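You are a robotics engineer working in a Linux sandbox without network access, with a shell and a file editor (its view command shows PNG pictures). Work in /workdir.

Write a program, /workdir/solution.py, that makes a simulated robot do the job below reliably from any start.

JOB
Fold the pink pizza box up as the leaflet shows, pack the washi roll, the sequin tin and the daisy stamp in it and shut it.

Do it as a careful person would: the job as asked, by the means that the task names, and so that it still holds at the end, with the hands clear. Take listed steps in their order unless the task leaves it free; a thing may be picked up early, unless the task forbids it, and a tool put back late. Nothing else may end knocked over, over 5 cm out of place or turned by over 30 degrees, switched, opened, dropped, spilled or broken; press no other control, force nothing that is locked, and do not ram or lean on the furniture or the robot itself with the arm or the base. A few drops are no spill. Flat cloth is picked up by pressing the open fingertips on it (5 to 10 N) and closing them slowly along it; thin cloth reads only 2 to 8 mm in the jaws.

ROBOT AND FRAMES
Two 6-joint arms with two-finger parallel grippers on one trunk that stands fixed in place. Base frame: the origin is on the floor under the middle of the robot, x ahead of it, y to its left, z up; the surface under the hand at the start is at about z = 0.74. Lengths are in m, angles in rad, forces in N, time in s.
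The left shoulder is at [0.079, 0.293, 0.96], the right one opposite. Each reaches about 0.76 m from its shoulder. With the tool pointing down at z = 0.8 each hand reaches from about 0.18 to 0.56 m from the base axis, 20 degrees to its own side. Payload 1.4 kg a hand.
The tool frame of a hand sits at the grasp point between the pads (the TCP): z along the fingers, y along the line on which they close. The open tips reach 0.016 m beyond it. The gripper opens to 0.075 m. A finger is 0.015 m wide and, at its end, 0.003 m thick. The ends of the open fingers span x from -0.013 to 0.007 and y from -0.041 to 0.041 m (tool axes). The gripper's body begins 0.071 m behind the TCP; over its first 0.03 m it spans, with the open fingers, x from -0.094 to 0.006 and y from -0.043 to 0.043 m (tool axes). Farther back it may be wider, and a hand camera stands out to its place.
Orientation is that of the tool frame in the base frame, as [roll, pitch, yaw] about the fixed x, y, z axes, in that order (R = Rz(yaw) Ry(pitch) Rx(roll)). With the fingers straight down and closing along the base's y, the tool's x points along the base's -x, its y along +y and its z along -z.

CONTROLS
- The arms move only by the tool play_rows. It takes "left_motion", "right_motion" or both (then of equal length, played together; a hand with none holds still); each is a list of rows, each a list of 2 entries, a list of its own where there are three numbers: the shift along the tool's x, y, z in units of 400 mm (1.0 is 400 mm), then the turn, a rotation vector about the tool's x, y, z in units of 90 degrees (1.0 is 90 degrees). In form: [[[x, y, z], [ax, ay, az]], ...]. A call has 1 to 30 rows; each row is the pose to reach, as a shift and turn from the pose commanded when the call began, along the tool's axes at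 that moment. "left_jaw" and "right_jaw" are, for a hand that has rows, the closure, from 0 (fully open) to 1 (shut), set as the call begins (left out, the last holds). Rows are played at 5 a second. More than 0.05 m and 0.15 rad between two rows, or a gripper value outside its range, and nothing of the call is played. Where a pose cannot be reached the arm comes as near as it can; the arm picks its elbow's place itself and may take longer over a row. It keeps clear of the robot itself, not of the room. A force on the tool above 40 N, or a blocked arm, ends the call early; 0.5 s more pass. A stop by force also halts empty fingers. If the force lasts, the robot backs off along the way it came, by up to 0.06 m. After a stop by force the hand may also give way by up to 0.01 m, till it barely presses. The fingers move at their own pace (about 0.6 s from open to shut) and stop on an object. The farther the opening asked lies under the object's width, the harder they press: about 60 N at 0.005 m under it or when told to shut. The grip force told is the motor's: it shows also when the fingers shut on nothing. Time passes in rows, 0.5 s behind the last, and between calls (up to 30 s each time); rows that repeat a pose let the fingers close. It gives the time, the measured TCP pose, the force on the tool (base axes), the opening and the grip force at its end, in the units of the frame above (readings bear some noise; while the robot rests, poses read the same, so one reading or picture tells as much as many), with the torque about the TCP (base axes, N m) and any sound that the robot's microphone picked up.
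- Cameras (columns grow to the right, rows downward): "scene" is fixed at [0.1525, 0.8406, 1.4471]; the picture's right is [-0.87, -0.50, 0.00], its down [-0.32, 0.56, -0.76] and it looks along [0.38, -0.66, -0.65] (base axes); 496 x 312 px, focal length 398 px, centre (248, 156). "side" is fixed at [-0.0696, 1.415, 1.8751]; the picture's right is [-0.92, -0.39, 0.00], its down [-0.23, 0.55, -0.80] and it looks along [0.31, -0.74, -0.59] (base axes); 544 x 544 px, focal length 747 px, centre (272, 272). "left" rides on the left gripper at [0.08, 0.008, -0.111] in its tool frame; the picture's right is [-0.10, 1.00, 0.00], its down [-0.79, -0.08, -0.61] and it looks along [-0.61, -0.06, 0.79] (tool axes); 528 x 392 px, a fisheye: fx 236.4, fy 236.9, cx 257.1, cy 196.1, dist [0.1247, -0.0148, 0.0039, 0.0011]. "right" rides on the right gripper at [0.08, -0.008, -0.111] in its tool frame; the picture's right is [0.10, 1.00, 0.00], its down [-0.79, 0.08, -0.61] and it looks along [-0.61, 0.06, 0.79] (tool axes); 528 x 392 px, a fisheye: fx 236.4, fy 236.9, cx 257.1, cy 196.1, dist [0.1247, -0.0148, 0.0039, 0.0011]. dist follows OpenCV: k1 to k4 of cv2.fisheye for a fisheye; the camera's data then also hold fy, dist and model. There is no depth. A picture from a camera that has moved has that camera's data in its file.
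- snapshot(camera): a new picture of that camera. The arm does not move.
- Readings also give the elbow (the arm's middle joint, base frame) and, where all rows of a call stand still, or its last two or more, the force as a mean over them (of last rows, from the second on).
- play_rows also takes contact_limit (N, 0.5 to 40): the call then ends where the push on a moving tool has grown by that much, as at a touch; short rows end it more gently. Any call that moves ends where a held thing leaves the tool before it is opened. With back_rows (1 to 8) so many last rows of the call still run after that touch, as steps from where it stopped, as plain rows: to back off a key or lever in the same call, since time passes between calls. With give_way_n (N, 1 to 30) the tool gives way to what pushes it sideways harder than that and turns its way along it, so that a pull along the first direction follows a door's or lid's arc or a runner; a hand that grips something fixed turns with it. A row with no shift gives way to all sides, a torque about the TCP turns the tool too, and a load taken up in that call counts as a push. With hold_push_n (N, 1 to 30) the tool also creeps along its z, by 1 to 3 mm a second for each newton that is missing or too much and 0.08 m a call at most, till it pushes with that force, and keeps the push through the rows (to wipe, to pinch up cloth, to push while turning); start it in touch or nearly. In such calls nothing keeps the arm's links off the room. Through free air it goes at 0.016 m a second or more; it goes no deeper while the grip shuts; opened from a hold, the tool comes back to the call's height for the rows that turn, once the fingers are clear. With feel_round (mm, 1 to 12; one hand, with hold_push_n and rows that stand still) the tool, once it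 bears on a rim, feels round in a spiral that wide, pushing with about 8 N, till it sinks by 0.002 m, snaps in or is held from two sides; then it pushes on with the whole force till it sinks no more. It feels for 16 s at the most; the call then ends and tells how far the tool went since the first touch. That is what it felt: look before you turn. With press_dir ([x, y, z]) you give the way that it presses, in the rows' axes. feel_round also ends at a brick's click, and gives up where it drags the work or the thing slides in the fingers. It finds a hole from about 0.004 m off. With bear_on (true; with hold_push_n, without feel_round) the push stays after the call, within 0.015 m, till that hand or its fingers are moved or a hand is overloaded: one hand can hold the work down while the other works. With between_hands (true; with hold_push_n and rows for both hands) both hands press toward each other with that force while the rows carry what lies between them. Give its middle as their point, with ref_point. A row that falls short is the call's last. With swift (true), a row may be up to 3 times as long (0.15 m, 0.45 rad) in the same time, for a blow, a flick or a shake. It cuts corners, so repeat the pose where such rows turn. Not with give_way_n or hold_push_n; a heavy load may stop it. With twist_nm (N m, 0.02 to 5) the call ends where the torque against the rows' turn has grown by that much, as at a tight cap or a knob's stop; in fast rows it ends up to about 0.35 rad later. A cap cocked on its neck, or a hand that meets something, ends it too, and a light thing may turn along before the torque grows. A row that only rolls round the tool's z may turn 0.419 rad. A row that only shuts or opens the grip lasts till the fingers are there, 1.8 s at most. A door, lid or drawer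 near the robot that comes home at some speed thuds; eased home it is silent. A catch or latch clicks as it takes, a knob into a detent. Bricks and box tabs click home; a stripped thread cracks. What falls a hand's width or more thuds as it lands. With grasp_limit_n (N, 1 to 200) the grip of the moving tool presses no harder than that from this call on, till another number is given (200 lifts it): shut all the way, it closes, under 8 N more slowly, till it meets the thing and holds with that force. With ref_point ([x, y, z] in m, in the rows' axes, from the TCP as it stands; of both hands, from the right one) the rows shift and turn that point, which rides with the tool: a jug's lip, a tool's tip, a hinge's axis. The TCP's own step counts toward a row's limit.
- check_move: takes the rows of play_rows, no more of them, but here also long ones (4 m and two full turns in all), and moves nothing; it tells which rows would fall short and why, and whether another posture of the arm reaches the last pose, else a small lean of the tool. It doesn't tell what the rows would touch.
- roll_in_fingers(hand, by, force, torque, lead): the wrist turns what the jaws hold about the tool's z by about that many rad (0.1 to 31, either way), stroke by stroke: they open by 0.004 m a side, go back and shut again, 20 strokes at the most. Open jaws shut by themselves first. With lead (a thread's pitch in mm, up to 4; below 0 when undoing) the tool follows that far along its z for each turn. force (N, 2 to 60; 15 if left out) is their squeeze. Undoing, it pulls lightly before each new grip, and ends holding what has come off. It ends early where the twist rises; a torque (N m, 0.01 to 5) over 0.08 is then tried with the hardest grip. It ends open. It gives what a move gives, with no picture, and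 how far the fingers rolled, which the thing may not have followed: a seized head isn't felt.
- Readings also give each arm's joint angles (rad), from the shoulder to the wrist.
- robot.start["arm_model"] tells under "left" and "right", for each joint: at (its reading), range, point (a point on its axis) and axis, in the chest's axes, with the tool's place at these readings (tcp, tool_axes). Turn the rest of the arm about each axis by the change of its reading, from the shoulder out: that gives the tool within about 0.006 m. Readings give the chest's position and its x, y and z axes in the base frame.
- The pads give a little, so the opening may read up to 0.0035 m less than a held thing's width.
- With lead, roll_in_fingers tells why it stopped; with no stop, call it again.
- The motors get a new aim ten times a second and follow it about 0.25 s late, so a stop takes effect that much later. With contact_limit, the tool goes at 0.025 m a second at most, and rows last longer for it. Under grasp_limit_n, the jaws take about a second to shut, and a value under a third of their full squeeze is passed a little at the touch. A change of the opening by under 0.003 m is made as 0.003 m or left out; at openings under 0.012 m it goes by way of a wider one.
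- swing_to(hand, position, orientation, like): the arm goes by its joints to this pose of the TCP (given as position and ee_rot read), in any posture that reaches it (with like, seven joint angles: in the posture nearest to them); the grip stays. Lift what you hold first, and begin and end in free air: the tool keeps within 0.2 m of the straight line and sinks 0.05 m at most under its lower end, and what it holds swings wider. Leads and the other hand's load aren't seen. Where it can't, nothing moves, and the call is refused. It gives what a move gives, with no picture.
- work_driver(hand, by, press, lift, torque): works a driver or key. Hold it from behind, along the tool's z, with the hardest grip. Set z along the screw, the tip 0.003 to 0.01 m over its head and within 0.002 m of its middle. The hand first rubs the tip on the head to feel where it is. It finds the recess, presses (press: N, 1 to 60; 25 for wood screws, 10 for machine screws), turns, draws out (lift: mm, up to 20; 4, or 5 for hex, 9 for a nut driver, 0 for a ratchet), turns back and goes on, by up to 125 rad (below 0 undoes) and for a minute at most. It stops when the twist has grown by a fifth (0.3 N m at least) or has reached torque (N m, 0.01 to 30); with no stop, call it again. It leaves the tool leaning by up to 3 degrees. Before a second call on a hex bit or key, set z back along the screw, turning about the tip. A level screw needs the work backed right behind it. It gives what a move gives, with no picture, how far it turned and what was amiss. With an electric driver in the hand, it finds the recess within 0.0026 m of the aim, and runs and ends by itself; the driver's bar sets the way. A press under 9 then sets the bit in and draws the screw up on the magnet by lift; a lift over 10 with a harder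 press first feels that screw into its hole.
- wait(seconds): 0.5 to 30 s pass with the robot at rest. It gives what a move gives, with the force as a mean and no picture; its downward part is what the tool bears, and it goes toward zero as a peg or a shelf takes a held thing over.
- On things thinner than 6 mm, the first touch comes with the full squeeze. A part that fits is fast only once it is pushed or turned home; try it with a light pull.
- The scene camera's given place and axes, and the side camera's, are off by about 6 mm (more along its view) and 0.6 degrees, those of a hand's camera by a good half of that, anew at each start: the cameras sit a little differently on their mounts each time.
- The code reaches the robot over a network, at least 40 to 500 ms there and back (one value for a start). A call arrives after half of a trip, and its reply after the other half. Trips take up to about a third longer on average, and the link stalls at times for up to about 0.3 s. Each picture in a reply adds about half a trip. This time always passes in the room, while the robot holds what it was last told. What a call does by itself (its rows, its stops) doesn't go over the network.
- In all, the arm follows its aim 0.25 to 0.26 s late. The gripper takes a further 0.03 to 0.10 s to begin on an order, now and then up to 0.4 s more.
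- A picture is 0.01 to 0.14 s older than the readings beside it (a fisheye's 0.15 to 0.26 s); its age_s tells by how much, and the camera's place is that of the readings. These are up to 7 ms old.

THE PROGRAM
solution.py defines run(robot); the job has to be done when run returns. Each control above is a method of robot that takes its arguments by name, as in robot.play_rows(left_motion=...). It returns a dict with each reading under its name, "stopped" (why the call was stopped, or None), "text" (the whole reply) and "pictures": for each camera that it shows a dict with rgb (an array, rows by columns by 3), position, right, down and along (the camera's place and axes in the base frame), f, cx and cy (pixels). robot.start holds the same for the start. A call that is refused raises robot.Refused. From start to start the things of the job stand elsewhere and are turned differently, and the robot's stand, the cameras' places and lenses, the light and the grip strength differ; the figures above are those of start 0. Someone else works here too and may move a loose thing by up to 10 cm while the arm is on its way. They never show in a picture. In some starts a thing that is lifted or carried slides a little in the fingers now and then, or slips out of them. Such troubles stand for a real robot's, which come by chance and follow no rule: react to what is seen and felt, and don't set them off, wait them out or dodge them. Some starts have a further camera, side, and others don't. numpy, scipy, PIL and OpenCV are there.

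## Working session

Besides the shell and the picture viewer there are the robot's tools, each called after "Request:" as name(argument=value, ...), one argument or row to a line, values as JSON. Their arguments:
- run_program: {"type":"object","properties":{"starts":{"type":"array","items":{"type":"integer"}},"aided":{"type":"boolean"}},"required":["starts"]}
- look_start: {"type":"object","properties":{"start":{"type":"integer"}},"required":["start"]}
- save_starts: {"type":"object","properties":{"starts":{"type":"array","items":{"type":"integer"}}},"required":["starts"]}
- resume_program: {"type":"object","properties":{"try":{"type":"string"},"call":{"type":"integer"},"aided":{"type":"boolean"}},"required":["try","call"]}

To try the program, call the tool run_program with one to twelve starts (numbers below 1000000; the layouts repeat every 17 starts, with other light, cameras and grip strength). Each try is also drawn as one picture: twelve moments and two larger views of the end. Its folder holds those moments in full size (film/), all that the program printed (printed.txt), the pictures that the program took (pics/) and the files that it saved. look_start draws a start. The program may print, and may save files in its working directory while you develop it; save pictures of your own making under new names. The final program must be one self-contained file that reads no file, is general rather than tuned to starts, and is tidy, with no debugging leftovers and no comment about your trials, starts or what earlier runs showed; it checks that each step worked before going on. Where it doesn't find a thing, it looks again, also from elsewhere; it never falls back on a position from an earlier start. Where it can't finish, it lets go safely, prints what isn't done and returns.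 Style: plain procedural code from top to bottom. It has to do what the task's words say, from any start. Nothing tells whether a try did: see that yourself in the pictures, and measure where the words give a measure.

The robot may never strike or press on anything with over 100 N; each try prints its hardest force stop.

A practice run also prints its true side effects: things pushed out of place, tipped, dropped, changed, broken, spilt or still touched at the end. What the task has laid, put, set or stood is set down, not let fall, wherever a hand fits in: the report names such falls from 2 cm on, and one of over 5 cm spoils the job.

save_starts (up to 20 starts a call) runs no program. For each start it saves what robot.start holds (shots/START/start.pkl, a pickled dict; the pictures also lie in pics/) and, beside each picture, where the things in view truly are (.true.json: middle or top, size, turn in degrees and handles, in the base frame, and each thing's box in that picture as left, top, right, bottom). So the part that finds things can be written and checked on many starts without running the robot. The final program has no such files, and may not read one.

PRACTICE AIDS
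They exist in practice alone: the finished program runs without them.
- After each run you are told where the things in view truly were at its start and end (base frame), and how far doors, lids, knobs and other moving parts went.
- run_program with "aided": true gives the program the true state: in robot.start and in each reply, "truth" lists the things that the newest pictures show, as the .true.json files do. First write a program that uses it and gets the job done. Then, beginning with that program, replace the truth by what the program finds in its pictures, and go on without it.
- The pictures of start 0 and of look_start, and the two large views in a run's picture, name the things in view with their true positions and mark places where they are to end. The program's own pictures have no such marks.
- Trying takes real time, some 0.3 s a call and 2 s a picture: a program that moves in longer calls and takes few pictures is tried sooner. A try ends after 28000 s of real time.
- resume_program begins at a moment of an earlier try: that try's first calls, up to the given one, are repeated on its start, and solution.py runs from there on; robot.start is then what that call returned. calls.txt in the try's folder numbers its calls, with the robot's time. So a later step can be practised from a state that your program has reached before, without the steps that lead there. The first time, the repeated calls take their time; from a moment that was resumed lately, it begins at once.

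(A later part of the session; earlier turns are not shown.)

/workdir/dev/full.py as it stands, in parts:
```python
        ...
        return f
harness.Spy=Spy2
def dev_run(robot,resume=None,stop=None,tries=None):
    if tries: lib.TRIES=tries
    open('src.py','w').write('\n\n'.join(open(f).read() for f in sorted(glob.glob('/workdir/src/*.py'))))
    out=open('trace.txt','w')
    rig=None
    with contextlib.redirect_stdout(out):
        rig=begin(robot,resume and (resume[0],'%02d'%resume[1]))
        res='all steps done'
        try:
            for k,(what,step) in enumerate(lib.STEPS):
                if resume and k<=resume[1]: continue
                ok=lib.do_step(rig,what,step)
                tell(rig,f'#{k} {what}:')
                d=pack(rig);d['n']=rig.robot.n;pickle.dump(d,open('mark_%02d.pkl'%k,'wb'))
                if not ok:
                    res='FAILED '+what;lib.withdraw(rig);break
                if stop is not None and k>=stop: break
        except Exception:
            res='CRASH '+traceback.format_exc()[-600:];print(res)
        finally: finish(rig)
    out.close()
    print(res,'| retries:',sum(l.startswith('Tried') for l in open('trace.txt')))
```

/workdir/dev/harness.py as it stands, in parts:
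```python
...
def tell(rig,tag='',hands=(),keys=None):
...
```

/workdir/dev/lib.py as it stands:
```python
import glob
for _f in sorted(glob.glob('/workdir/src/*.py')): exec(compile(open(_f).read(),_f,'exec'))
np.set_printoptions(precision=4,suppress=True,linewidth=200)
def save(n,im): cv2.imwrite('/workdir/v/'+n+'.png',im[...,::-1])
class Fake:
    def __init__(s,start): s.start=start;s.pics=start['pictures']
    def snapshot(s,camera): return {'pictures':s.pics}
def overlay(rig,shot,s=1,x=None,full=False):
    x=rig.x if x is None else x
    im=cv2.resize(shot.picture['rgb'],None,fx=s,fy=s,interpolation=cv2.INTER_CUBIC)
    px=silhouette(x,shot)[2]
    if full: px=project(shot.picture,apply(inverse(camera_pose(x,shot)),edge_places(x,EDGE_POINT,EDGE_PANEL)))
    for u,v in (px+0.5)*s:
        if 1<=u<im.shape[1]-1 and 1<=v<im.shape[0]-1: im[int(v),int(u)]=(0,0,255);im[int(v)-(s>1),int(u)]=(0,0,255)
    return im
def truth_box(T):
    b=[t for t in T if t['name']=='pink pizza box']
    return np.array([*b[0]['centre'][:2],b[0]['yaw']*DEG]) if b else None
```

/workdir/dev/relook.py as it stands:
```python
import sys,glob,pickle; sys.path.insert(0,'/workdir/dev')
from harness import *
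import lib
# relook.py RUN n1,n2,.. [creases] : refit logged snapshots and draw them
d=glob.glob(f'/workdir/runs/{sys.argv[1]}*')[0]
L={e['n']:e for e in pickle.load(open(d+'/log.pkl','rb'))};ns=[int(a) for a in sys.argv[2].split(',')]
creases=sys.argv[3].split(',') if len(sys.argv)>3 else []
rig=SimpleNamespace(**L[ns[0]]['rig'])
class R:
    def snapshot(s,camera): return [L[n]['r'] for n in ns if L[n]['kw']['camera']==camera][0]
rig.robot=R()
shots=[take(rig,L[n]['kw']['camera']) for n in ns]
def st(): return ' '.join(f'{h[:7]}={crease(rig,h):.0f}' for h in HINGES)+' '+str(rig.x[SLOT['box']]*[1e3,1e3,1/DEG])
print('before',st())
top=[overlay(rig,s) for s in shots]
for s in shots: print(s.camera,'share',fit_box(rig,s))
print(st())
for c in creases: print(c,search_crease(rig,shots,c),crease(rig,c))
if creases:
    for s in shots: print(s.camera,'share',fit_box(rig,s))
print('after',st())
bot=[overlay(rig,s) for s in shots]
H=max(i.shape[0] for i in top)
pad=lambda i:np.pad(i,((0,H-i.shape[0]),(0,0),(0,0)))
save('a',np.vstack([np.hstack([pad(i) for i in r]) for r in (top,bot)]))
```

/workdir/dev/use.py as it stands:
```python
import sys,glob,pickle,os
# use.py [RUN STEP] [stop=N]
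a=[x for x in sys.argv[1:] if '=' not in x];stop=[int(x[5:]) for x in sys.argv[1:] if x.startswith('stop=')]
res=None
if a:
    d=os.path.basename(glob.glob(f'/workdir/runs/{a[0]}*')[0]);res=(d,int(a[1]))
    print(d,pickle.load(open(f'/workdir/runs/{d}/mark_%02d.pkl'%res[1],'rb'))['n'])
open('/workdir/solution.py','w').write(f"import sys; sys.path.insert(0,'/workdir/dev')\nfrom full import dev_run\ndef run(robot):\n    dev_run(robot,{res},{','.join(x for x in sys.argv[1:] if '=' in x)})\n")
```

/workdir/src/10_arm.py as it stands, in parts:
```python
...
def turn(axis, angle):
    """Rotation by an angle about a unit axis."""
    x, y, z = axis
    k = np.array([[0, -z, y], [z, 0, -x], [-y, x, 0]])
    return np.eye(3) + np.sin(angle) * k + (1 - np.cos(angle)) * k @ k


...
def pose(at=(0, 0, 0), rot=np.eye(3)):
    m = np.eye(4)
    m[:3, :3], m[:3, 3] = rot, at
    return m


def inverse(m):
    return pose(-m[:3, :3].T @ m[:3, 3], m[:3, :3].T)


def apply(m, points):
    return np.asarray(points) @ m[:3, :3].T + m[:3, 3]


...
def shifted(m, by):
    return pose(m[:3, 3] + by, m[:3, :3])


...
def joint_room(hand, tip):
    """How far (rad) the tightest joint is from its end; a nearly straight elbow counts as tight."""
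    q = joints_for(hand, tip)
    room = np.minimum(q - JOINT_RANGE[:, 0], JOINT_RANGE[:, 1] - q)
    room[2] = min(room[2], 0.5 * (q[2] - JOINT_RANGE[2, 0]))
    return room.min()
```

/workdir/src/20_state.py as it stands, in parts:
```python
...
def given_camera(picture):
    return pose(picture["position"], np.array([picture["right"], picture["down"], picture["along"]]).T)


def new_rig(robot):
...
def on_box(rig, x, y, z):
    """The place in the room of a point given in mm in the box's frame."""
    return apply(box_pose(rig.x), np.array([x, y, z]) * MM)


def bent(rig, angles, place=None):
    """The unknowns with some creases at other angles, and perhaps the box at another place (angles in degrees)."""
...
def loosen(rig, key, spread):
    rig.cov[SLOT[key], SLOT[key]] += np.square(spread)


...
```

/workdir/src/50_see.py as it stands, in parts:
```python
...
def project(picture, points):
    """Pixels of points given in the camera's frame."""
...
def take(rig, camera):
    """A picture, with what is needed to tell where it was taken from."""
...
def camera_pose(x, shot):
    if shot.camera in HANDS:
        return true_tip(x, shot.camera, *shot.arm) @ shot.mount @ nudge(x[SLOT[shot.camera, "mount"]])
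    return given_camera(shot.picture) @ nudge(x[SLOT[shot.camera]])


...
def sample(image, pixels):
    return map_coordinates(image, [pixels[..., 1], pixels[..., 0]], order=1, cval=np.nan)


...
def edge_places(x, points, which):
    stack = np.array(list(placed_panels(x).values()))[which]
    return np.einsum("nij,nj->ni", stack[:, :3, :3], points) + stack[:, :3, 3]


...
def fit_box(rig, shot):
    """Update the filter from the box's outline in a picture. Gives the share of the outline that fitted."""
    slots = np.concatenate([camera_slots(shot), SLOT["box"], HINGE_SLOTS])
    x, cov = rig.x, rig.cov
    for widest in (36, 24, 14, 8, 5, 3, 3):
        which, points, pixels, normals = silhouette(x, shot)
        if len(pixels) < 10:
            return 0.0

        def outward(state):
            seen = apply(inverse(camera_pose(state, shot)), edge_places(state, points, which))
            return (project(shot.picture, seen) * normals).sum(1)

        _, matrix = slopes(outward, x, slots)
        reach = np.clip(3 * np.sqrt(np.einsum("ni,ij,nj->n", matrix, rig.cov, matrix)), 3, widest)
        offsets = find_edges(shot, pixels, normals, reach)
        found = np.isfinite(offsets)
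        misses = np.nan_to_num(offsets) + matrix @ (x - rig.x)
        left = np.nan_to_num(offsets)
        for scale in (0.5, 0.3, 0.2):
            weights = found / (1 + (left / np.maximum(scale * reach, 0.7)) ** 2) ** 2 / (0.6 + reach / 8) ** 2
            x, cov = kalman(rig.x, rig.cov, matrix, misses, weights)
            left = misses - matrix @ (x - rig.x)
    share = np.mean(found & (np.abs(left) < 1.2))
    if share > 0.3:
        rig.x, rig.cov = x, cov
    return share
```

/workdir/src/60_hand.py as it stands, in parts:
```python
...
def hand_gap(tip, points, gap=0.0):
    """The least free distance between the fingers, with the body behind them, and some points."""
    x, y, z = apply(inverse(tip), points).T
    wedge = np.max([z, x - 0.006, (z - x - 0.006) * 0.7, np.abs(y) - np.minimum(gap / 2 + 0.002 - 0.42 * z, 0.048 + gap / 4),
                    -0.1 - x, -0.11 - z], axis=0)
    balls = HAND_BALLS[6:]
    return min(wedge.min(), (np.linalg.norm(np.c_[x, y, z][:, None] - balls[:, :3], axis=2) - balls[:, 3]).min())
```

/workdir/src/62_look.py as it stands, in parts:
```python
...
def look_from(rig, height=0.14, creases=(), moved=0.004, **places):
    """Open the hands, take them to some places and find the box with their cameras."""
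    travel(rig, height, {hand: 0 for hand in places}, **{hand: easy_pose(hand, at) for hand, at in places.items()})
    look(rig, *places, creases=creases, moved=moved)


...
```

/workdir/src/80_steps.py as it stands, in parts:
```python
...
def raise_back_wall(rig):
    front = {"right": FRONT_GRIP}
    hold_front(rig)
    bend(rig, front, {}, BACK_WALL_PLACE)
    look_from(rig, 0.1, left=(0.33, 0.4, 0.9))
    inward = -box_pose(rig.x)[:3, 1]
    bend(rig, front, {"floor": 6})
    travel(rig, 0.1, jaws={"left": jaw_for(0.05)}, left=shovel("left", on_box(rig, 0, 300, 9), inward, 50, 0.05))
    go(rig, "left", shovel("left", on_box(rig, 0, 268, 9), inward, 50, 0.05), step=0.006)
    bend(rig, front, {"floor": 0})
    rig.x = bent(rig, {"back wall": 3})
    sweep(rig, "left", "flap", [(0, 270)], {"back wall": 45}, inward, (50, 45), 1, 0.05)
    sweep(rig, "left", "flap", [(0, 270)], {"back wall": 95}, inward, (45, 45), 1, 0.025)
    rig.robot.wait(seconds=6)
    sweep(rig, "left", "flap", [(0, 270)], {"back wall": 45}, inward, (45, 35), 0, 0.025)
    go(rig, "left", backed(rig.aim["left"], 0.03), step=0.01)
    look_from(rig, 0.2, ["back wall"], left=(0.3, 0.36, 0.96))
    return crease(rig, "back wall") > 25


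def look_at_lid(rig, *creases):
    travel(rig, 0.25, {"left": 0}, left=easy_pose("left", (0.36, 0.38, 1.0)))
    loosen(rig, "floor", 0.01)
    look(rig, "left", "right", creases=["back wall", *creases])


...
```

View /workdir/v/a.png

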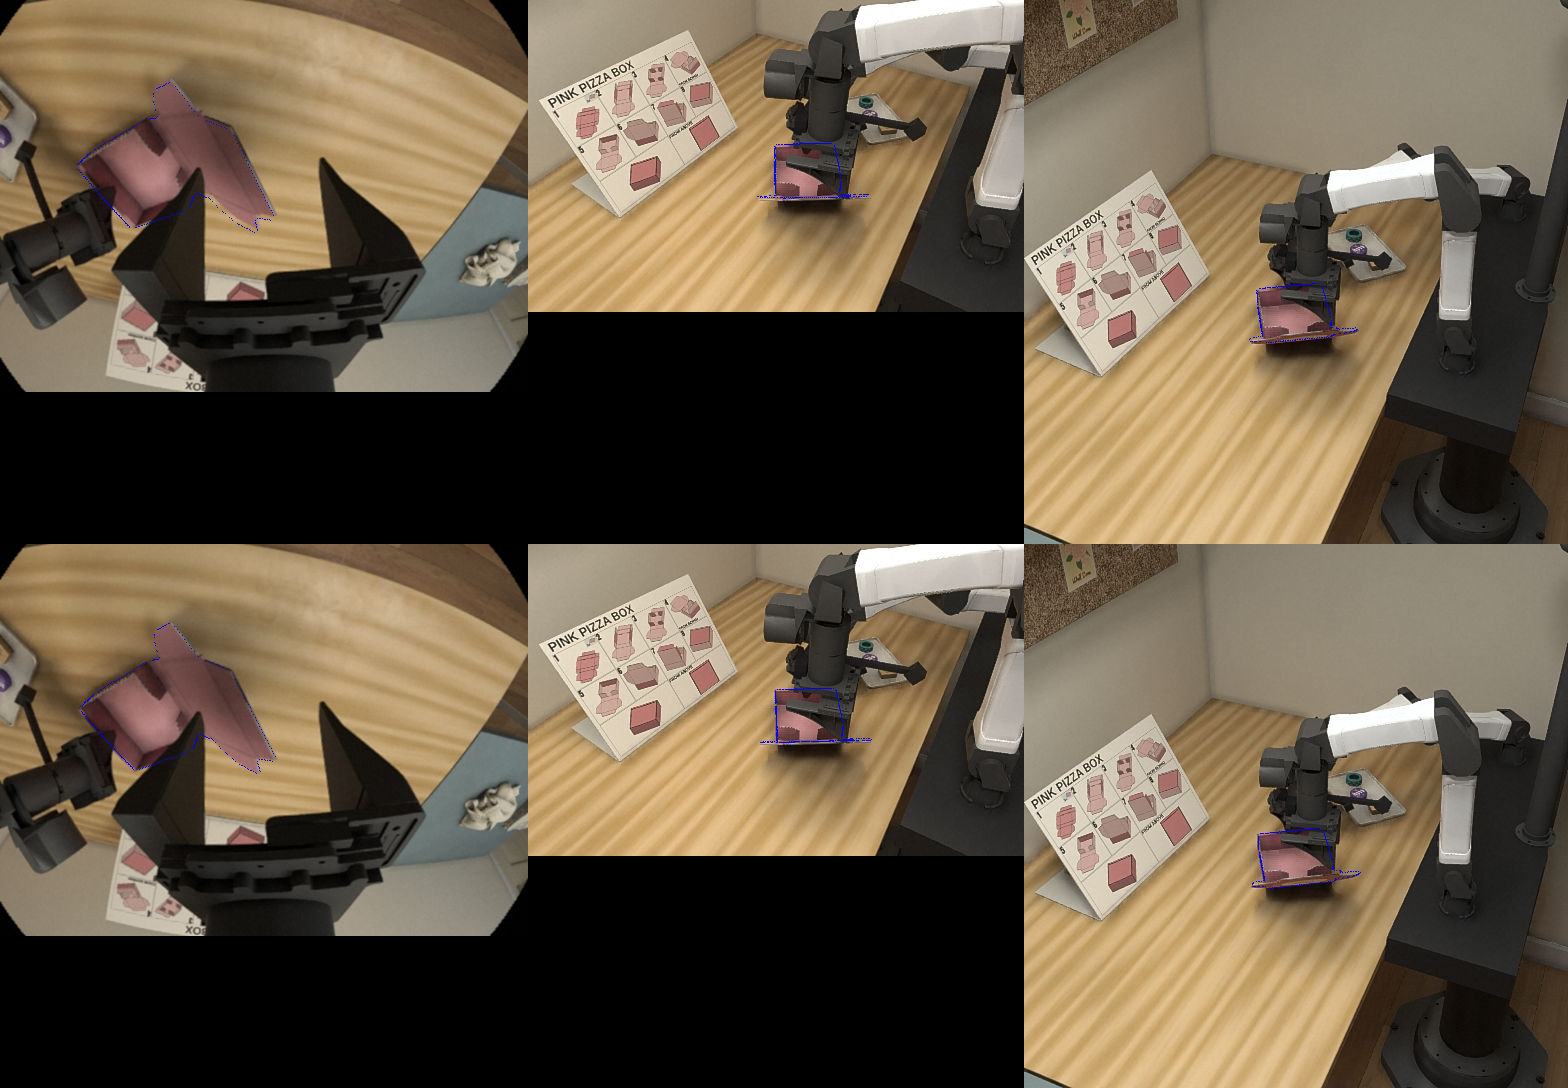

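```bash
cd /workdir && python3 - <<'E'
p='src/50_see.py';s=open(p).read()
s=s.replace('''    share = np.mean(found & (np.abs(left) < 1.2))
''','''    fitted, in_view = found & (np.abs(left) < 1.2), np.abs(sample(shot.votes, pixels - 2.5 * normals)) > 0.5
    share = fitted.sum() / max((fitted | in_view).sum(), 0.5 * len(fitted), 60)
''')
s=s.replace("Gives the share of the outline that fitted.","Gives the share of the outline in view that fitted.")
open(p,'w').write(s)
p='src/80_steps.py';s=open(p).read()
s=s.replace('''    look_from(rig, 0.2, ["back wall"], left=(0.3, 0.36, 0.96))''','''    loosen(rig, "lid", 3 * DEG)
    look_from(rig, 0.2, ["back wall"], left=(0.3, 0.36, 0.96))''')
s=s.replace('''    loosen(rig, "floor", 0.01)
''','''    loosen(rig, "floor", 0.01)
    loosen(rig, "lid", 2 * DEG)
''')
open(p,'w').write(s)
p='dev/full.py';s=open(p).read()
s=s.replace('''harness.Spy=Spy2
''','''harness.Spy=Spy2
_fit=lib.fit_box;_all=lib.fit_all;SH=[];CUR=[]
def fit_box(rig,shot):
    r=_fit(rig,shot);CUR.append(shot.camera[0]+'%02d'%min(99,r*100));return r
def fit_all(rig,shots,creases):
    r=_all(rig,shots,creases);SH.append(''.join(CUR)+('' if r else '!'));CUR.clear();return r
lib.fit_box=fit_box;lib.fit_all=fit_all
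''')
s=s.replace('''                tell(rig,f'#{k} {what}:')
''','''                tell(rig,f'#{k} {what}:');print('      fits',' '.join(SH));SH.clear()
''')
open(p,'w').write(s)
E
python3 dev/relook.py 074 307,308,309 "back wall"; python3 dev/use.py 074_start0 9 tries=1
```

```text
before left si=90 right s=92 left fr=90 right f=90 left ba=87 right b=85 front w=89 wall to=90 inner w=90 back wa=45 lid=0 left wi=0 right w=-0 flap=-0 floor=0 [465.0575 172.3046  30.8269]
left share 0.7192118226600985
scene share 0.3515625
side share 0.6981132075471698
left si=90 right s=92 left fr=90 right f=90 left ba=87 right b=85 front w=89 wall to=90 inner w=90 back wa=46 lid=0 left wi=0 right w=-0 flap=0 floor=-0 [460.6456 176.4764  31.5719]
back wall False 45.77965950667106
left share 0.6778846153846154
scene share 0.37637362637362637
side share 0.6919431279620853
after left si=90 right s=92 left fr=90 right f=90 left ba=87 right b=85 front w=89 wall to=90 inner w=90 back wa=46 lid=0 left wi=0 right w=-0 flap=0 floor=-0 [460.5932 176.3701  31.582 ]
074_start0 290
```

Request:
resume_program(
  try="074_start0",
  call=290,
  aided=true,
)

```text
start 0: the program ran to its end; ended at 1069 s after 105 calls; force stops 0; side effects: none; picture: runs/075_start0/film.png
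truly, at the start (base frame, m): pink pizza box middle [0.422, 0.224, 0.741], turned -38.0 degrees; washi roll middle [0.449, -0.203, 0.752], turned 47.0 degrees; pink pizza box inside top [0.423, 0.225, 0.743], turned -38.0 degrees; sequin tin middle [0.412, -0.137, 0.752], turned 59.0 degrees; daisy stamp middle [0.346, -0.103, 0.753], turned 39.0 degrees; pink pizza box front wall middle [0.364, 0.151, 0.741], turned to -0.0 degrees (shut 90.0, open 0.0); pink pizza box wall top middle [0.347, 0.129, 0.741], turned to -0.0 degrees (shut 90.0, open 0.0); pink pizza box inner wall middle [0.331, 0.108, 0.741], turned to 0.0 degrees (shut 90.0, open 0.0); pink pizza box left front ear middle [0.284, 0.211, 0.741], turned to -0.0 degrees (shut 90.0, open 0.0); pink pizza box left side middle [0.343, 0.286, 0.741], turned to -0.0 degrees (shut 90.0, open 0.0); pink pizza box right front ear middle [0.442, 0.087, 0.741], turned to -0.0 degrees (shut 90.0, open 0.0); pink pizza box right side middle [0.501, 0.162, 0.741], turned to -0.0 degrees (shut 90.0, open 0.0); goods tray middle [0.404, -0.146, 0.746], turned 47.0 degrees; pink pizza box back wall middle [0.479, 0.298, 0.741], turned to -0.0 degrees (shut 90.0, open 0.0); pink pizza box left back ear middle [0.4, 0.359, 0.741], turned to 0.0 degrees (shut 90.0, open 0.0); pink pizza box right back ear middle [0.558, 0.235, 0.741], turned to 0.0 degrees (shut 90.0, open 0.0)
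truly, at the end (base frame, m): pink pizza box middle [0.419, 0.176, 0.741], turned 7.0 degrees; washi roll middle [0.449, -0.203, 0.752], turned 47.0 degrees; sequin tin middle [0.412, -0.137, 0.752], turned 59.0 degrees; daisy stamp middle [0.346, -0.103, 0.753], turned 39.0 degrees; pink pizza box left back ear middle [0.361, 0.235, 0.766], turned to 89.4 degrees (shut 90.0, open 0.0); pink pizza box left front ear middle [0.381, 0.104, 0.766], turned to 89.6 degrees (shut 90.0, open 0.0); pink pizza box back wall middle [0.41, 0.245, 0.766], turned to 87.3 degrees (shut 90.0, open 0.0); pink pizza box wall top middle [0.428, 0.11, 0.79], turned to 88.3 degrees (shut 90.0, open 0.0); goods tray middle [0.404, -0.146, 0.746], turned 47.0 degrees; pink pizza box front wall middle [0.428, 0.107, 0.766], turned to 89.4 degrees (shut 90.0, open 0.0); pink pizza box inner wall middle [0.427, 0.114, 0.766], turned to 90.9 degrees (shut 90.0, open 0.0); pink pizza box lid flap middle [0.427, 0.118, 0.771], turned to 87.2 degrees (shut 90.0, open 0.0); pink pizza box right back ear middle [0.46, 0.248, 0.766], turned to 89.4 degrees (shut 90.0, open 0.0); pink pizza box lid middle [0.418, 0.183, 0.79], turned to 92.4 degrees (shut 90.0, open 0.0); pink pizza box left lid wing middle [0.347, 0.17, 0.772], turned to 88.9 degrees (shut 90.0, open 0.0); pink pizza box left side middle [0.343, 0.166, 0.766], turned to 89.2 degrees (shut 90.0, open 0.0)
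truly, parts that move: pink pizza box front wall turns from 90 (shut) to 0 (open) degrees: -0 at the start, -0 to 91.1 on the way, 89.4 at the end; pink pizza box wall top turns from 90 (shut) to 0 (open) degrees: -0 at the start, -0 to 97.8 on the way, 88.3 at the end; pink pizza box inner wall turns from 90 (shut) to 0 (open) degrees: 0 at the start, 0 to 109 on the way, 90.9 at the end; pink pizza box left front ear turns from 90 (shut) to 0 (open) degrees: -0 at the start, -0 to 98.8 on the way, 89.6 at the end; pink pizza box left side turns from 90 (shut) to 0 (open) degrees: -0 at the start, -0 to 90.3 on the way, 89.2 at the end; pink pizza box right front ear turns from 90 (shut) to 0 (open) degrees: -0 at the start, -0 to 98.3 on the way, 89.6 at the end; pink pizza box right side turns from 90 (shut) to 0 (open) degrees: -0 at the start, -0 to 90.2 on the way, 89.2 at the end; pink pizza box back wall turns from 90 (shut) to 0 (open) degrees: -0 at the start, -0.8 to 90.6 on the way, 87.3 at the end
all steps done | retries: 0
```

```bash
cd /workdir && cat runs/075_start0/trace.txt | cut -c1-200; cat > /tmp/a.py <<'E'
import sys;sys.path.insert(0,'/workdir/dev')
from lib import *
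import pickle,json,glob
ims=[]
for n in range(17):
    T={}
    for f in glob.glob(f'/workdir/shots/{n}/pics/*.true.json'):
        for t in json.load(open(f))['things']: T[t['name']]=t
    tr=T['goods tray'];F=inverse(pose((*tr['centre'][:2],0),turn(Z,tr['yaw']*DEG)))
    print(n,'tray',tr['centre'][:2],tr['yaw'],' '.join(f"{k[:5]} {np.round(apply(F,T[k]['centre'])[:2]*1e3).astype(int)} y{T[k]['yaw']-tr['yaw']:.0f} r{np.hypot(T[k]['centre'][0]-.06,T[k]['centre'][1]+.3):.2f}" for k in('washi roll','sequin tin','daisy stamp')))
    st=pickle.load(open(f'/workdir/shots/{n}/start.pkl','rb'));p=st['pictures']['right']
    u,v=project(p,apply(inverse(given_camera(p)),tr['centre'])).astype(int)
    im=np.pad(p['rgb'],((200,200),(200,200),(0,0)))[v+200-70:v+270,u+200-85:u+285]
    if im.shape[:2]==(140,170): ims.append(cv2.resize(im,None,fx=2,fy=2,interpolation=cv2.INTER_CUBIC))
print([ (k,T[k].get('size')) for k in T if 'pink' not in k])
ims=ims[:16]
save('a',np.vstack([np.hstack(ims[i:i+4]) for i in range(0,16,4)]))
E
python3 /tmp/a.py
```

```text
[307 813s] #10 fold the back wall up: Ls=89 Rs=89 Lfe=90 Lbe=88 Rbe=86 fw=90 top=90 in=91 bw=42 flap=2 box 462,182,31 est+1-5+0
      fits l85 l73
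[326 871s] #11 fold the left wing in: Ls=89 Rs=89 Lfe=90 Lbe=88 Rbe=85 fw=90 top=90 in=91 bw=42 lid=2 flap=-1 box 459,198,33 tilt 8 est+0-7-0
      fits l62r35 l82r36
[344 924s] #12 fold the right wing in: Ls=89 Rs=89 Lfe=90 Lbe=88 Rbe=85 fw=90 top=89 in=91 bw=42 lid=2 Rw=90 box 397,188,62 est+3-7-0
      fits l90r66 l89r52
[362 975s] #13 fold the flap in: Ls=89 Rs=89 Lfe=90 Lbe=88 Rbe=84 fw=90 top=89 in=92 bw=36 Lw=89 flap=64 box 427,190,8 est+4-8-0
      fits l76r40 l74r40
[395 1069s] #14 shut the lid: Ls=89 Lfe=90 Lbe=89 Rbe=89 fw=89 top=88 in=91 bw=87 lid=92 Lw=89 flap=87 box 419,176,7 est+3-7-0
      fits l81r55 l81r80
0 tray [0.404, -0.146] 47.0 washi [-11 -72] y0 r0.40 sequi [12  0] y12 r0.39 daisy [-8 72] y-8 r0.35
1 tray [0.428, -0.157] -96.0 washi [-11 -73] y0 r0.34 sequi [12  0] y12 r0.39 daisy [-8 72] y-8 r0.46
2 tray [0.422, -0.243] 128.0 washi [-12 -72] y0 r0.44 sequi [12  1] y12 r0.36 daisy [-8 72] y-8 r0.31
3 tray [0.611, -0.183] -172.0 washi [-12 -72] y0 r0.58 sequi [12  0] y12 r0.55 daisy [-8 72] y-8 r0.57
4 tray [0.36, -0.079] -103.0 washi [-12 -72] y0 r0.34 sequi [12  0] y12 r0.36 daisy [-7 72] y-8 r0.43
5 tray [0.531, -0.259] -138.0 washi [-11 -72] y0 r0.44 sequi [12  0] y12 r0.46 daisy [-9 72] y-8 r0.53
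6 tray [0.443, -0.249] -34.0 washi [-13 -72] y0 r0.33 sequi [12  1] y12 r0.40 daisy [-8 72] y-8 r0.43
7 tray [0.333, -0.113] 86.0 washi [-12 -72] y0 r0.38 sequi [12  0] y12 r0.34 daisy [-8 73] y-8 r0.27
8 tray [0.37, -0.19] -18.0 washi [-12 -72] y0 r0.28 sequi [12  0] y12 r0.34 daisy [-9 72] y-8 r0.37
9 tray [0.305, -0.247] -53.0 washi [-13 -72] y0 r0.18 sequi [11  0] y12 r0.26 daisy [-8 72] y-8 r0.32Traceback (most recent call last):
  File "/tmp/a.py", line 9, in <module>
    tr=T['goods tray'];F=inverse(pose((*tr['centre'][:2],0),turn(Z,tr['yaw']*DEG)))
       ~^^^^^^^^^^^^^^
KeyError: 'goods tray'
```

View /workdir/v/a.png

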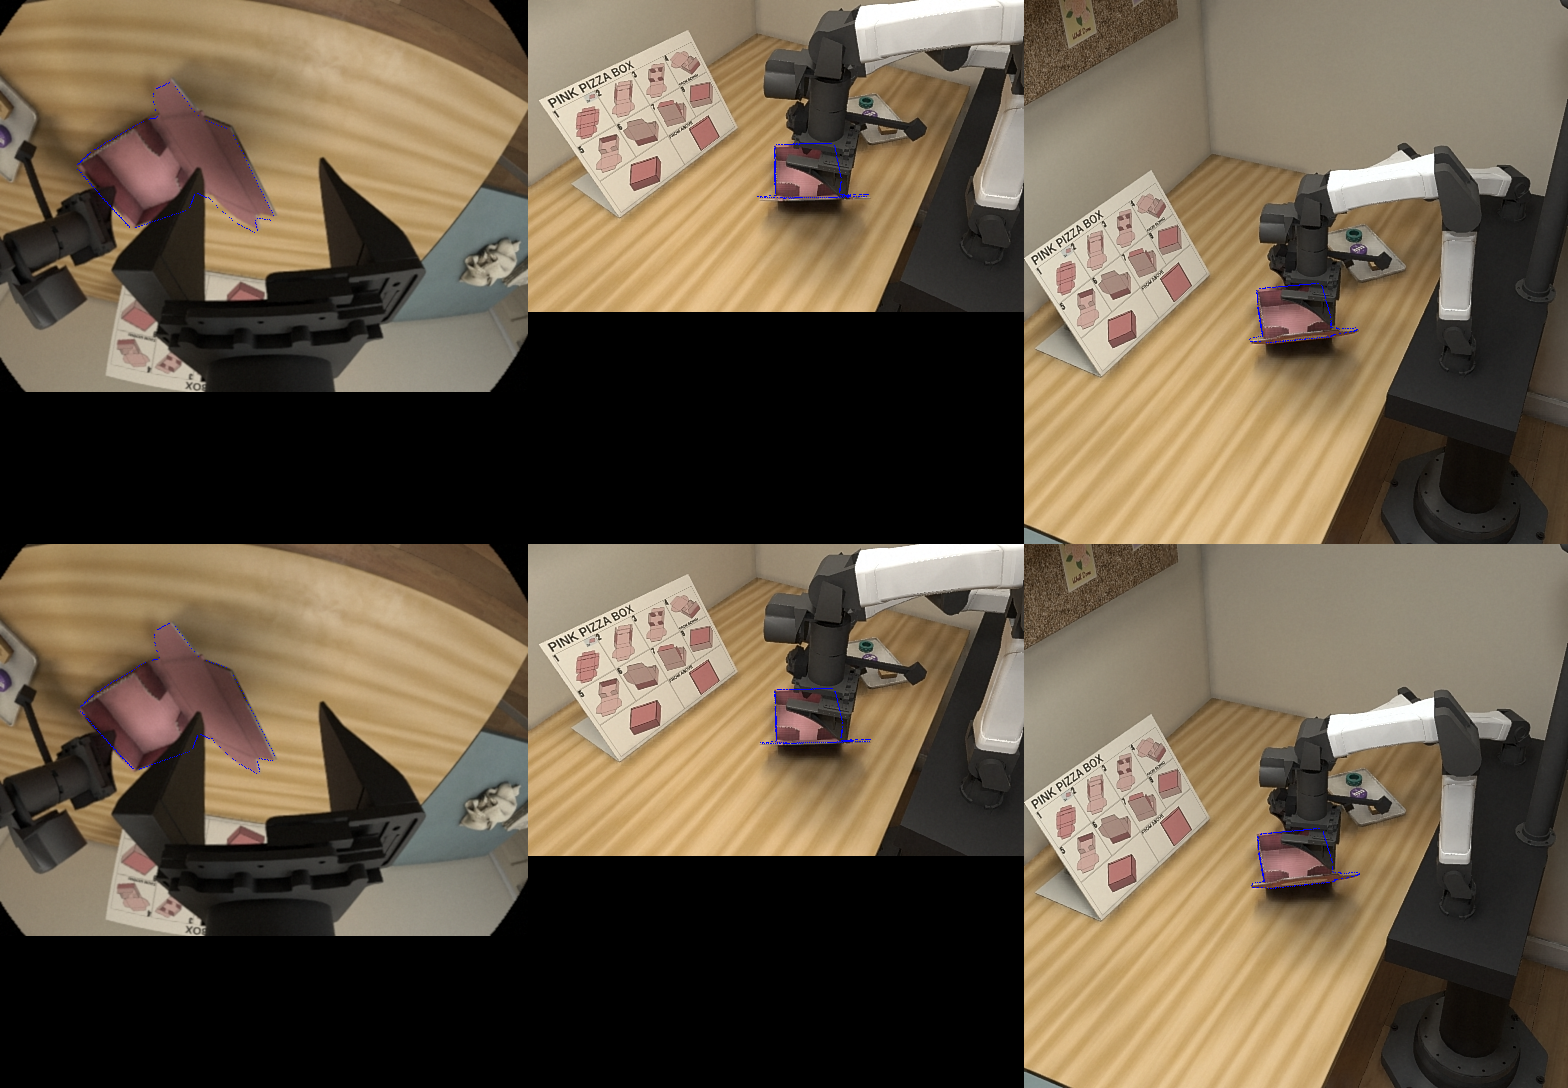

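```bash
cd /workdir && cat > /tmp/a.py <<'E'
import sys;sys.path.insert(0,'/workdir/dev')
from lib import *
import pickle,json,glob
ims=[]
for n in range(17):
    T={}
    for f in glob.glob(f'/workdir/shots/{n}/pics/*.true.json'):
        for t in json.load(open(f))['things']: T[t['name']]=t
    if n>9: print(n,{k[:5]:(T[k]['centre'][:2],T[k]['yaw']) for k in T if 'pink' not in k})
    if 'sequin tin' not in T: continue
    tr=T['sequin tin']
    st=pickle.load(open(f'/workdir/shots/{n}/start.pkl','rb'));p=st['pictures']['right']
    u,v=project(p,apply(inverse(given_camera(p)),tr['centre'])).astype(int)
    im=np.pad(p['rgb'],((200,200),(200,200),(0,0)))[v+200-70:v+270,u+200-85:u+285]
    if im.shape[:2]==(140,170): ims.append(cv2.resize(im,None,fx=1.6,fy=1.6,interpolation=cv2.INTER_CUBIC))
ims=(ims+ims)[:16]
save('a',np.vstack([np.hstack(ims[i:i+4]) for i in range(0,16,4)]))
E
python3 /tmp/a.py
```

```text
10 {'washi': ([0.412, -0.125], -61.0), 'sequi': ([0.487, -0.111], -49.0), 'daisy': ([0.54, -0.058], -69.0)}
11 {'washi': ([0.481, -0.12], 68.0), 'sequi': ([0.423, -0.071], 80.0), 'daisy': ([0.349, -0.062], 60.0), 'goods': ([0.419, -0.082], 68.0)}
12 {'washi': ([0.566, -0.067], 75.0), 'sequi': ([0.503, -0.025], 87.0), 'daisy': ([0.428, -0.026], 67.0)}
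13 {'washi': ([0.55, -0.173], 131.0), 'sequi': ([0.48, -0.202], 143.0), 'daisy': ([0.439, -0.264], 123.0), 'goods': ([0.488, -0.211], 131.0)}
14 {'washi': ([0.593, -0.082], 99.0), 'sequi': ([0.518, -0.07], 111.0), 'daisy': ([0.45, -0.101], 91.0), 'goods': ([0.52, -0.082], 99.0)}
15 {'washi': ([0.454, -0.085], -117.0), 'sequi': ([0.507, -0.139], -105.0), 'daisy': ([0.58, -0.155], -125.0), 'goods': ([0.512, -0.129], -117.0)}
16 {'washi': ([0.477, -0.075], -171.0), 'sequi': ([0.465, -0.15], -159.0), 'daisy': ([0.497, -0.217], -179.0), 'goods': ([0.477, -0.148], -171.0)}
```

View /workdir/v/a.png

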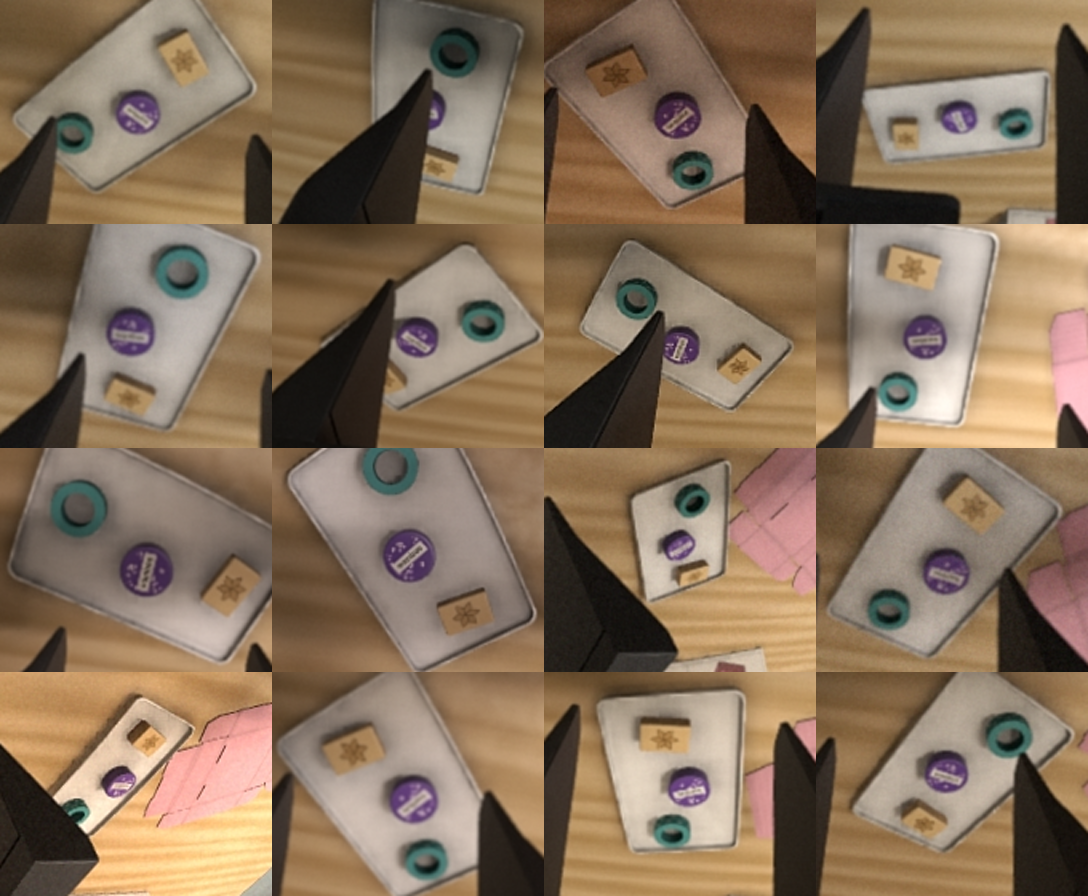

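```bash
cd /workdir && cat > /tmp/a.py <<'E'
import sys;sys.path.insert(0,'/workdir/dev')
from lib import *
import pickle
st=pickle.load(open('/workdir/shots/0/start.pkl','rb'))
rig=new_rig(Fake(st))
rig.x=bent(rig,{h:90 for h in HINGES}|{'floor':0,'lid':0,'back wall':36,'flap':64})
rig.x[SLOT['box']]=(.42,.17,8*DEG)
pts=edge_places(rig.x,EDGE_POINT,EDGE_PANEL);pts=pts[pts[:,2]>TABLE+.012]
def gp(at,h,t): return pose(at,turn(Z,h*DEG)@turn(Y,-t*DEG)@DOWN)
for tilt in (30,36):
  print('tilt',tilt)
  for y in (38,30,20,5,-10,-20):
    row=[]
    for x in (-40,-30,-20,0,20,30,40):
        best=(-99,0)
        for h in range(-10,150,5):
            tip=gp(on_box(rig,x,y,6),h+8,tilt)
            if min(joint_room('right',tip),joint_room('right',shifted(tip,.06*Z)))<.08: continue
            best=max(best,(round(hand_gap(tip,pts,.054)*1e3),h))
        row.append('%3d@%3d'%best)
    print('%4d'%y,' '.join(row))
E
python3 /tmp/a.py
```

```text
tilt 30
  38 -11@ 40  -6@ 80   0@ 75 -99@  0 -99@  0 -99@  0 -99@  0
  30  -7@ 20  -4@ 30   0@ 80   4@ 60 -99@  0 -99@  0 -99@  0
  20  -2@  5   2@ 15   5@ 20  12@ 40 -99@  0 -99@  0 -99@  0
   5   4@  0   8@  5  10@  5  15@ 80  11@ 65 -99@  0 -99@  0
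 -10   2@  0   4@ -5  10@100  18@ 90   6@ 75   2@ 65  -3@ 50
 -20  -3@-10   1@100   5@ 95   9@ 90   2@ 80  -3@ 70  -6@ 60
tilt 36
  38  -9@100  -3@ 95   2@ 90  10@ 80  12@ 65   2@ 55 -99@  0
  30  -6@105   1@100   6@ 95  14@ 85  14@ 65   6@ 55  -2@ 50
  20  -5@  5   1@100  10@100  18@ 90  14@ 75   8@ 30   5@ 25
   5  -2@  0   6@  0  11@105  18@ 90  11@ 75   7@ 10   4@ 15
 -10  -2@  0   2@105   6@ 95  11@ 90   6@ 85   2@ 75  -3@  5
 -20  -5@ -5  -3@100   3@ 90   3@ 90   3@ 90  -3@ 85  -6@ 75
```

```bash
cd /workdir && sed -i 's/(.42,.17,8\*DEG)/(.35,.17,12*DEG)/; s/h+8,/h+12,/; s/for tilt in (30,36)/for tilt in (22,28,35)/' /tmp/a.py && python3 /tmp/a.py
```

```text
tilt 22
  38  -9@105  -1@ 95   2@ 85 -99@  0 -99@  0 -99@  0 -99@  0
  30  -8@ 40   1@100   8@ 95   3@ 70 -99@  0 -99@  0 -99@  0
  20   1@ 15   2@ 20  11@100  17@ 85 -99@  0 -99@  0 -99@  0
   5  11@  0  13@  5  13@  5  23@ 90  10@ 35   4@ 30 -99@  0
 -10   5@ -5   7@-10  11@100  23@ 90  11@ 80   1@ 80  -1@ 25
 -20  -3@-10   1@100   9@100  17@ 90   9@ 85   1@ 80  -6@ 40
tilt 28
  38  -7@115   2@105  11@105  10@ 90  11@ 80   3@ 50 -99@  0
  30  -7@120   2@105  11@105  18@ 90  12@ 45   4@ 45  -2@ 40
  20  -1@ 10   3@ 15  11@105  21@ 90  14@ 35   6@ 35   3@ 25
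   5   6@  0  10@  5  11@110  21@ 90  18@ -5  14@  0  11@  5
 -10   2@  0   6@-10  11@100  20@ 90  11@ 80   7@-10   4@ -5
 -20  -2@-10   1@105   7@ 95  11@ 90   7@ 85   1@ 80  -2@-10
tilt 35
  38  -4@120   4@115  13@115  16@ 90  13@ 75   5@ 60  -2@ 50
  30  -3@125   5@120  14@105  19@ 90  14@ 75   6@ 55  -1@ 45
  20  -3@125   4@120  14@105  18@ 90  14@ 75   9@ 30   5@ 25
   5  -1@  0   7@  0  12@105  19@ 90  19@-10  16@ -5  14@ -5
 -10  -1@  0   3@105   7@-10  12@ 90   7@-10   6@-10   7@-10
 -20  -5@ -5  -2@100   3@ 90   4@ 90   3@ 90  -2@ 85  -3@-10
```

```bash
cd /workdir && cat > src/75_goods.py <<'E'
# ---------------------------------------------------------------- the goods
# A thing's place is (x, y, yaw). Its colour weighs the logarithms of red, green and blue.

FOOT = TABLE + 0.0035
COMPASS = np.array([(np.cos(a), np.sin(a), 0) for a in np.arange(32) * np.pi / 16])


def round_thing(width, height, colour, slot):
    return SimpleNamespace(outline=COMPASS * width / 2, normals=COMPASS, height=height, colour=colour, slot=slot, round=True)


def block(length, width, height, colour, slot):
    normals = np.repeat(COMPASS[::8], 8, 0)
    outline = (normals + np.cross(Z, normals) * np.tile(np.linspace(-0.9, 0.9, 8), 4)[:, None]) * (length / 2, width / 2, 0)
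    return SimpleNamespace(outline=outline, normals=normals, height=height, colour=colour, slot=slot, round=False)


GOODS = {"washi roll": round_thing(0.044, 0.016, (-1, 1, 0), (0, 35)),
         "sequin tin": round_thing(0.046, 0.017, (0, -1, 1), (-28, -11)),
         "daisy stamp": block(0.048, 0.032, 0.018, (0, 1, -1), (31, -12))}


def seen_at(rig, shot, image, places):
    """What an image made from a picture holds at places in the room (nan out of view)."""
    seen = apply(inverse(camera_pose(rig.x, shot)), places)
    return np.where(seen[..., 2] > 0.02, sample(image, project(shot.picture, seen)), np.nan)


def spot_thing(rig, shot, thing):
    """Search a picture for a thing's top: a ring of its colour or, on the stamp, a dark print amid wood."""
    grid = np.mgrid[0.12:0.72:0.002, -0.46:0.36:0.002, :1].transpose(1, 2, 3, 0)[:, :, 0] + Z * (FOOT + thing.height)
    colour = seen_at(rig, shot, np.log(shot.rgb) @ thing.colour, grid)

    def ring(image, radius):
        image = gaussian_filter(image, 0.8)
        return np.array([np.roll(image, shift, (0, 1)) for shift in np.round(COMPASS[::4, :2] * radius / 0.002).astype(int)])

    if thing.round:
        score = np.minimum(np.sort(ring(colour, 0.018), 0)[1], ring(colour, 0.018).mean(0) - np.median(ring(colour, 0.038), 0))
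        least = 0.4
    else:
        bright = seen_at(rig, shot, shot.bright, grid)
        inks = np.mean([ring(bright, 0.003), ring(bright, 0.007)], (0, 1))
        score = (ring(bright, 0.0135).min(0) - inks) * (ring(colour, 0.0135).min(0) > 0.22) * (inks > 3.8)
        least = 0.04
    best = np.unravel_index(np.nan_to_num(score).argmax(), score.shape)
    spot_thing.score = score[best]
    return grid[best][:2] if score[best] > least else None


def fit_thing(rig, shot, thing, near):
    """The place near a spot at which the thing's outline lies on the sharpest change from its colour."""
    logs = gaussian_filter(np.log(shot.rgb), (0.7, 0.7, 0))
    colour, camera = logs @ thing.colour, camera_pose(rig.x, shot)[:3, 3]
    place = np.array([*near, 0.0])
    for reach, swing, band in ((0.008, 90 * DEG, 0.003), (0.0024, 6 * DEG, 0.0015)):
        shifts = np.mgrid[-1:1:9j, -1:1:9j, :1].reshape(3, -1).T * reach + (*place[:2], FOOT)
        best = -np.inf
        for yaw in [0] if thing.round else place[2] + np.linspace(-swing, swing, 19):
            outline, normals = thing.outline @ turn(Z, yaw).T, thing.normals @ turn(Z, yaw).T
            far_side = ((camera - shifts.mean(0) - outline) * normals).sum(1) < 0
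            rim = shifts[:, None] + outline + np.outer(far_side, Z) * thing.height
            change = [seen_at(rig, shot, image, rim - band * normals) - seen_at(rig, shot, image, rim + band * normals)
                      for image in (colour, logs.mean(-1))]
            score = np.nan_to_num(np.clip(change[0], -0.2, 1.5) + 0.2 * np.minimum(np.abs(change[1]), 0.4)).mean(1)
            if score.max() > best:
                best, found = score.max(), np.array([*shifts[score.argmax(), :2], yaw])
        place = found
    return place


def see_thing(rig, shot, name):
    near = spot_thing(rig, shot, GOODS[name])
    return None if near is None else fit_thing(rig, shot, GOODS[name], near)
E
cat > /tmp/a.py <<'E'
import sys;sys.path.insert(0,'/workdir/dev')
from lib import *
import pickle,json,glob,time
for n in sorted(int(d.split('/')[-1]) for d in glob.glob('/workdir/shots/*')):
    T={}
    for f in glob.glob(f'/workdir/shots/{n}/pics/*.true.json'):
        for t in json.load(open(f))['things']: T[t['name']]=t
    st=pickle.load(open(f'/workdir/shots/{n}/start.pkl','rb'));rig=new_rig(Fake(st))
    out=[];t0=time.time()
    for cam in ('right',):
      shot=take(rig,cam)
      for k in GOODS:
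        p=see_thing(rig,shot,k)
        s='%.2f '%spot_thing.score
        if p is not None and k in T: s+='%+4.0f %+4.0f'%tuple((p[:2]-T[k]['centre'][:2])*1e3)+(' y%+.0f'%((p[2]/DEG-T[k]['yaw']+90)%180-90) if 'st' in k else '')
        out.append(s.ljust(16))
    print('%3d'%n,' | '.join(out),'%.1f'%(time.time()-t0))
E
python3 /tmp/a.py
```

```text
  0 0.39             | 0.32             | 0.19   -3   +2 y-4 0.8
  1 0.53   -8  +15   | 0.02             | 0.09   -9  +10 y-3 0.8
  2 0.38             | 0.30             | 0.26   -1   -5 y+1 0.8
  3 0.49   -9   +5   | 0.38             | 0.18   +8   +6 y+6 0.8
  4 0.46   -6  -10   | 0.32             | 0.21  -11  -13 y+4 0.8
  5 0.48   -6   +7   | 0.33             | 0.03             0.3
  6 0.46   +8   -6   | 0.31             | 0.19   +3   +0 y+3 0.8
  7 0.45   -2  -33   | 0.29             | 0.21   +1  -33 y+2 0.8
  8 0.44   -1   +9   | 0.38             | 0.16   +5   +6 y-2 0.7
  9 nan              | 0.35             | 0.25   -8   -2 y-2 0.9
 10 0.42  -33  -30   | 0.26             | 0.19 -341  -45 y-20 1.0
 11 0.46   +4  -12   | 0.30             | 0.22   +8   -4 y-3 1.0
 12 nan              | 0.32             | 0.22   -5  -29 y+1 1.0
 13 0.45  +14   +2   | 0.36             | 0.17   +1   +7 y-6 1.0
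 14 0.47   -4   +8   | 0.32             | 0.23   -2   +4 y+2 1.0
 15 0.42  -17  -12   | 0.34             | 0.14  -43   -9 y-80 1.0
 16 0.41   -6   -5   | 0.45  -11   -3   | 0.10  -31 -231 y-3 1.1
```

```bash
cd /workdir && cat > /tmp/b.py <<'E'
import sys;sys.path.insert(0,'/workdir/dev')
from lib import *
import pickle
ims=[]
for n in (0,10,16):
    st=pickle.load(open(f'/workdir/shots/{n}/start.pkl','rb'));rig=new_rig(Fake(st));shot=take(rig,'right')
    grid = np.mgrid[0.12:0.72:0.002, -0.46:0.36:0.002, :1].transpose(1, 2, 3, 0)[:, :, 0] + Z * (FOOT + .017)
    rgb=np.nan_to_num(np.stack([seen_at(rig,shot,shot.rgb[...,c],grid) for c in range(3)],-1)).clip(0,255).astype(np.uint8)
    f=[np.nan_to_num(seen_at(rig,shot,np.log(shot.rgb)@t.colour,grid)) for t in GOODS.values()]
    print([np.round(np.percentile(a,[50,99.9,100]),2) for a in f])
    for k in GOODS:
        p=spot_thing(rig,shot,GOODS[k])
        if p is not None: cv2.circle(rgb,(int((p[1]+.46)/.002),int((p[0]-.12)/.002)),16,(255,0,0),1)
    ims.append(np.hstack([rgb,(np.stack(f,-1)*200).clip(0,255).astype(np.uint8)]))
save('a',np.vstack(ims))
E
python3 /tmp/b.py
```

```text
[array([-0.21,  0.46,  1.16]), array([-0.29,  0.39,  0.6 ]), array([0.29, 0.55, 0.81])]
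[array([-0.21,  0.48,  1.84]), array([-0.28,  0.4 ,  0.57]), array([0.28, 0.63, 1.08])]
[array([-0.25,  0.44,  1.99]), array([-0.25,  0.49,  0.71]), array([0.25, 0.52, 0.8 ])]
```

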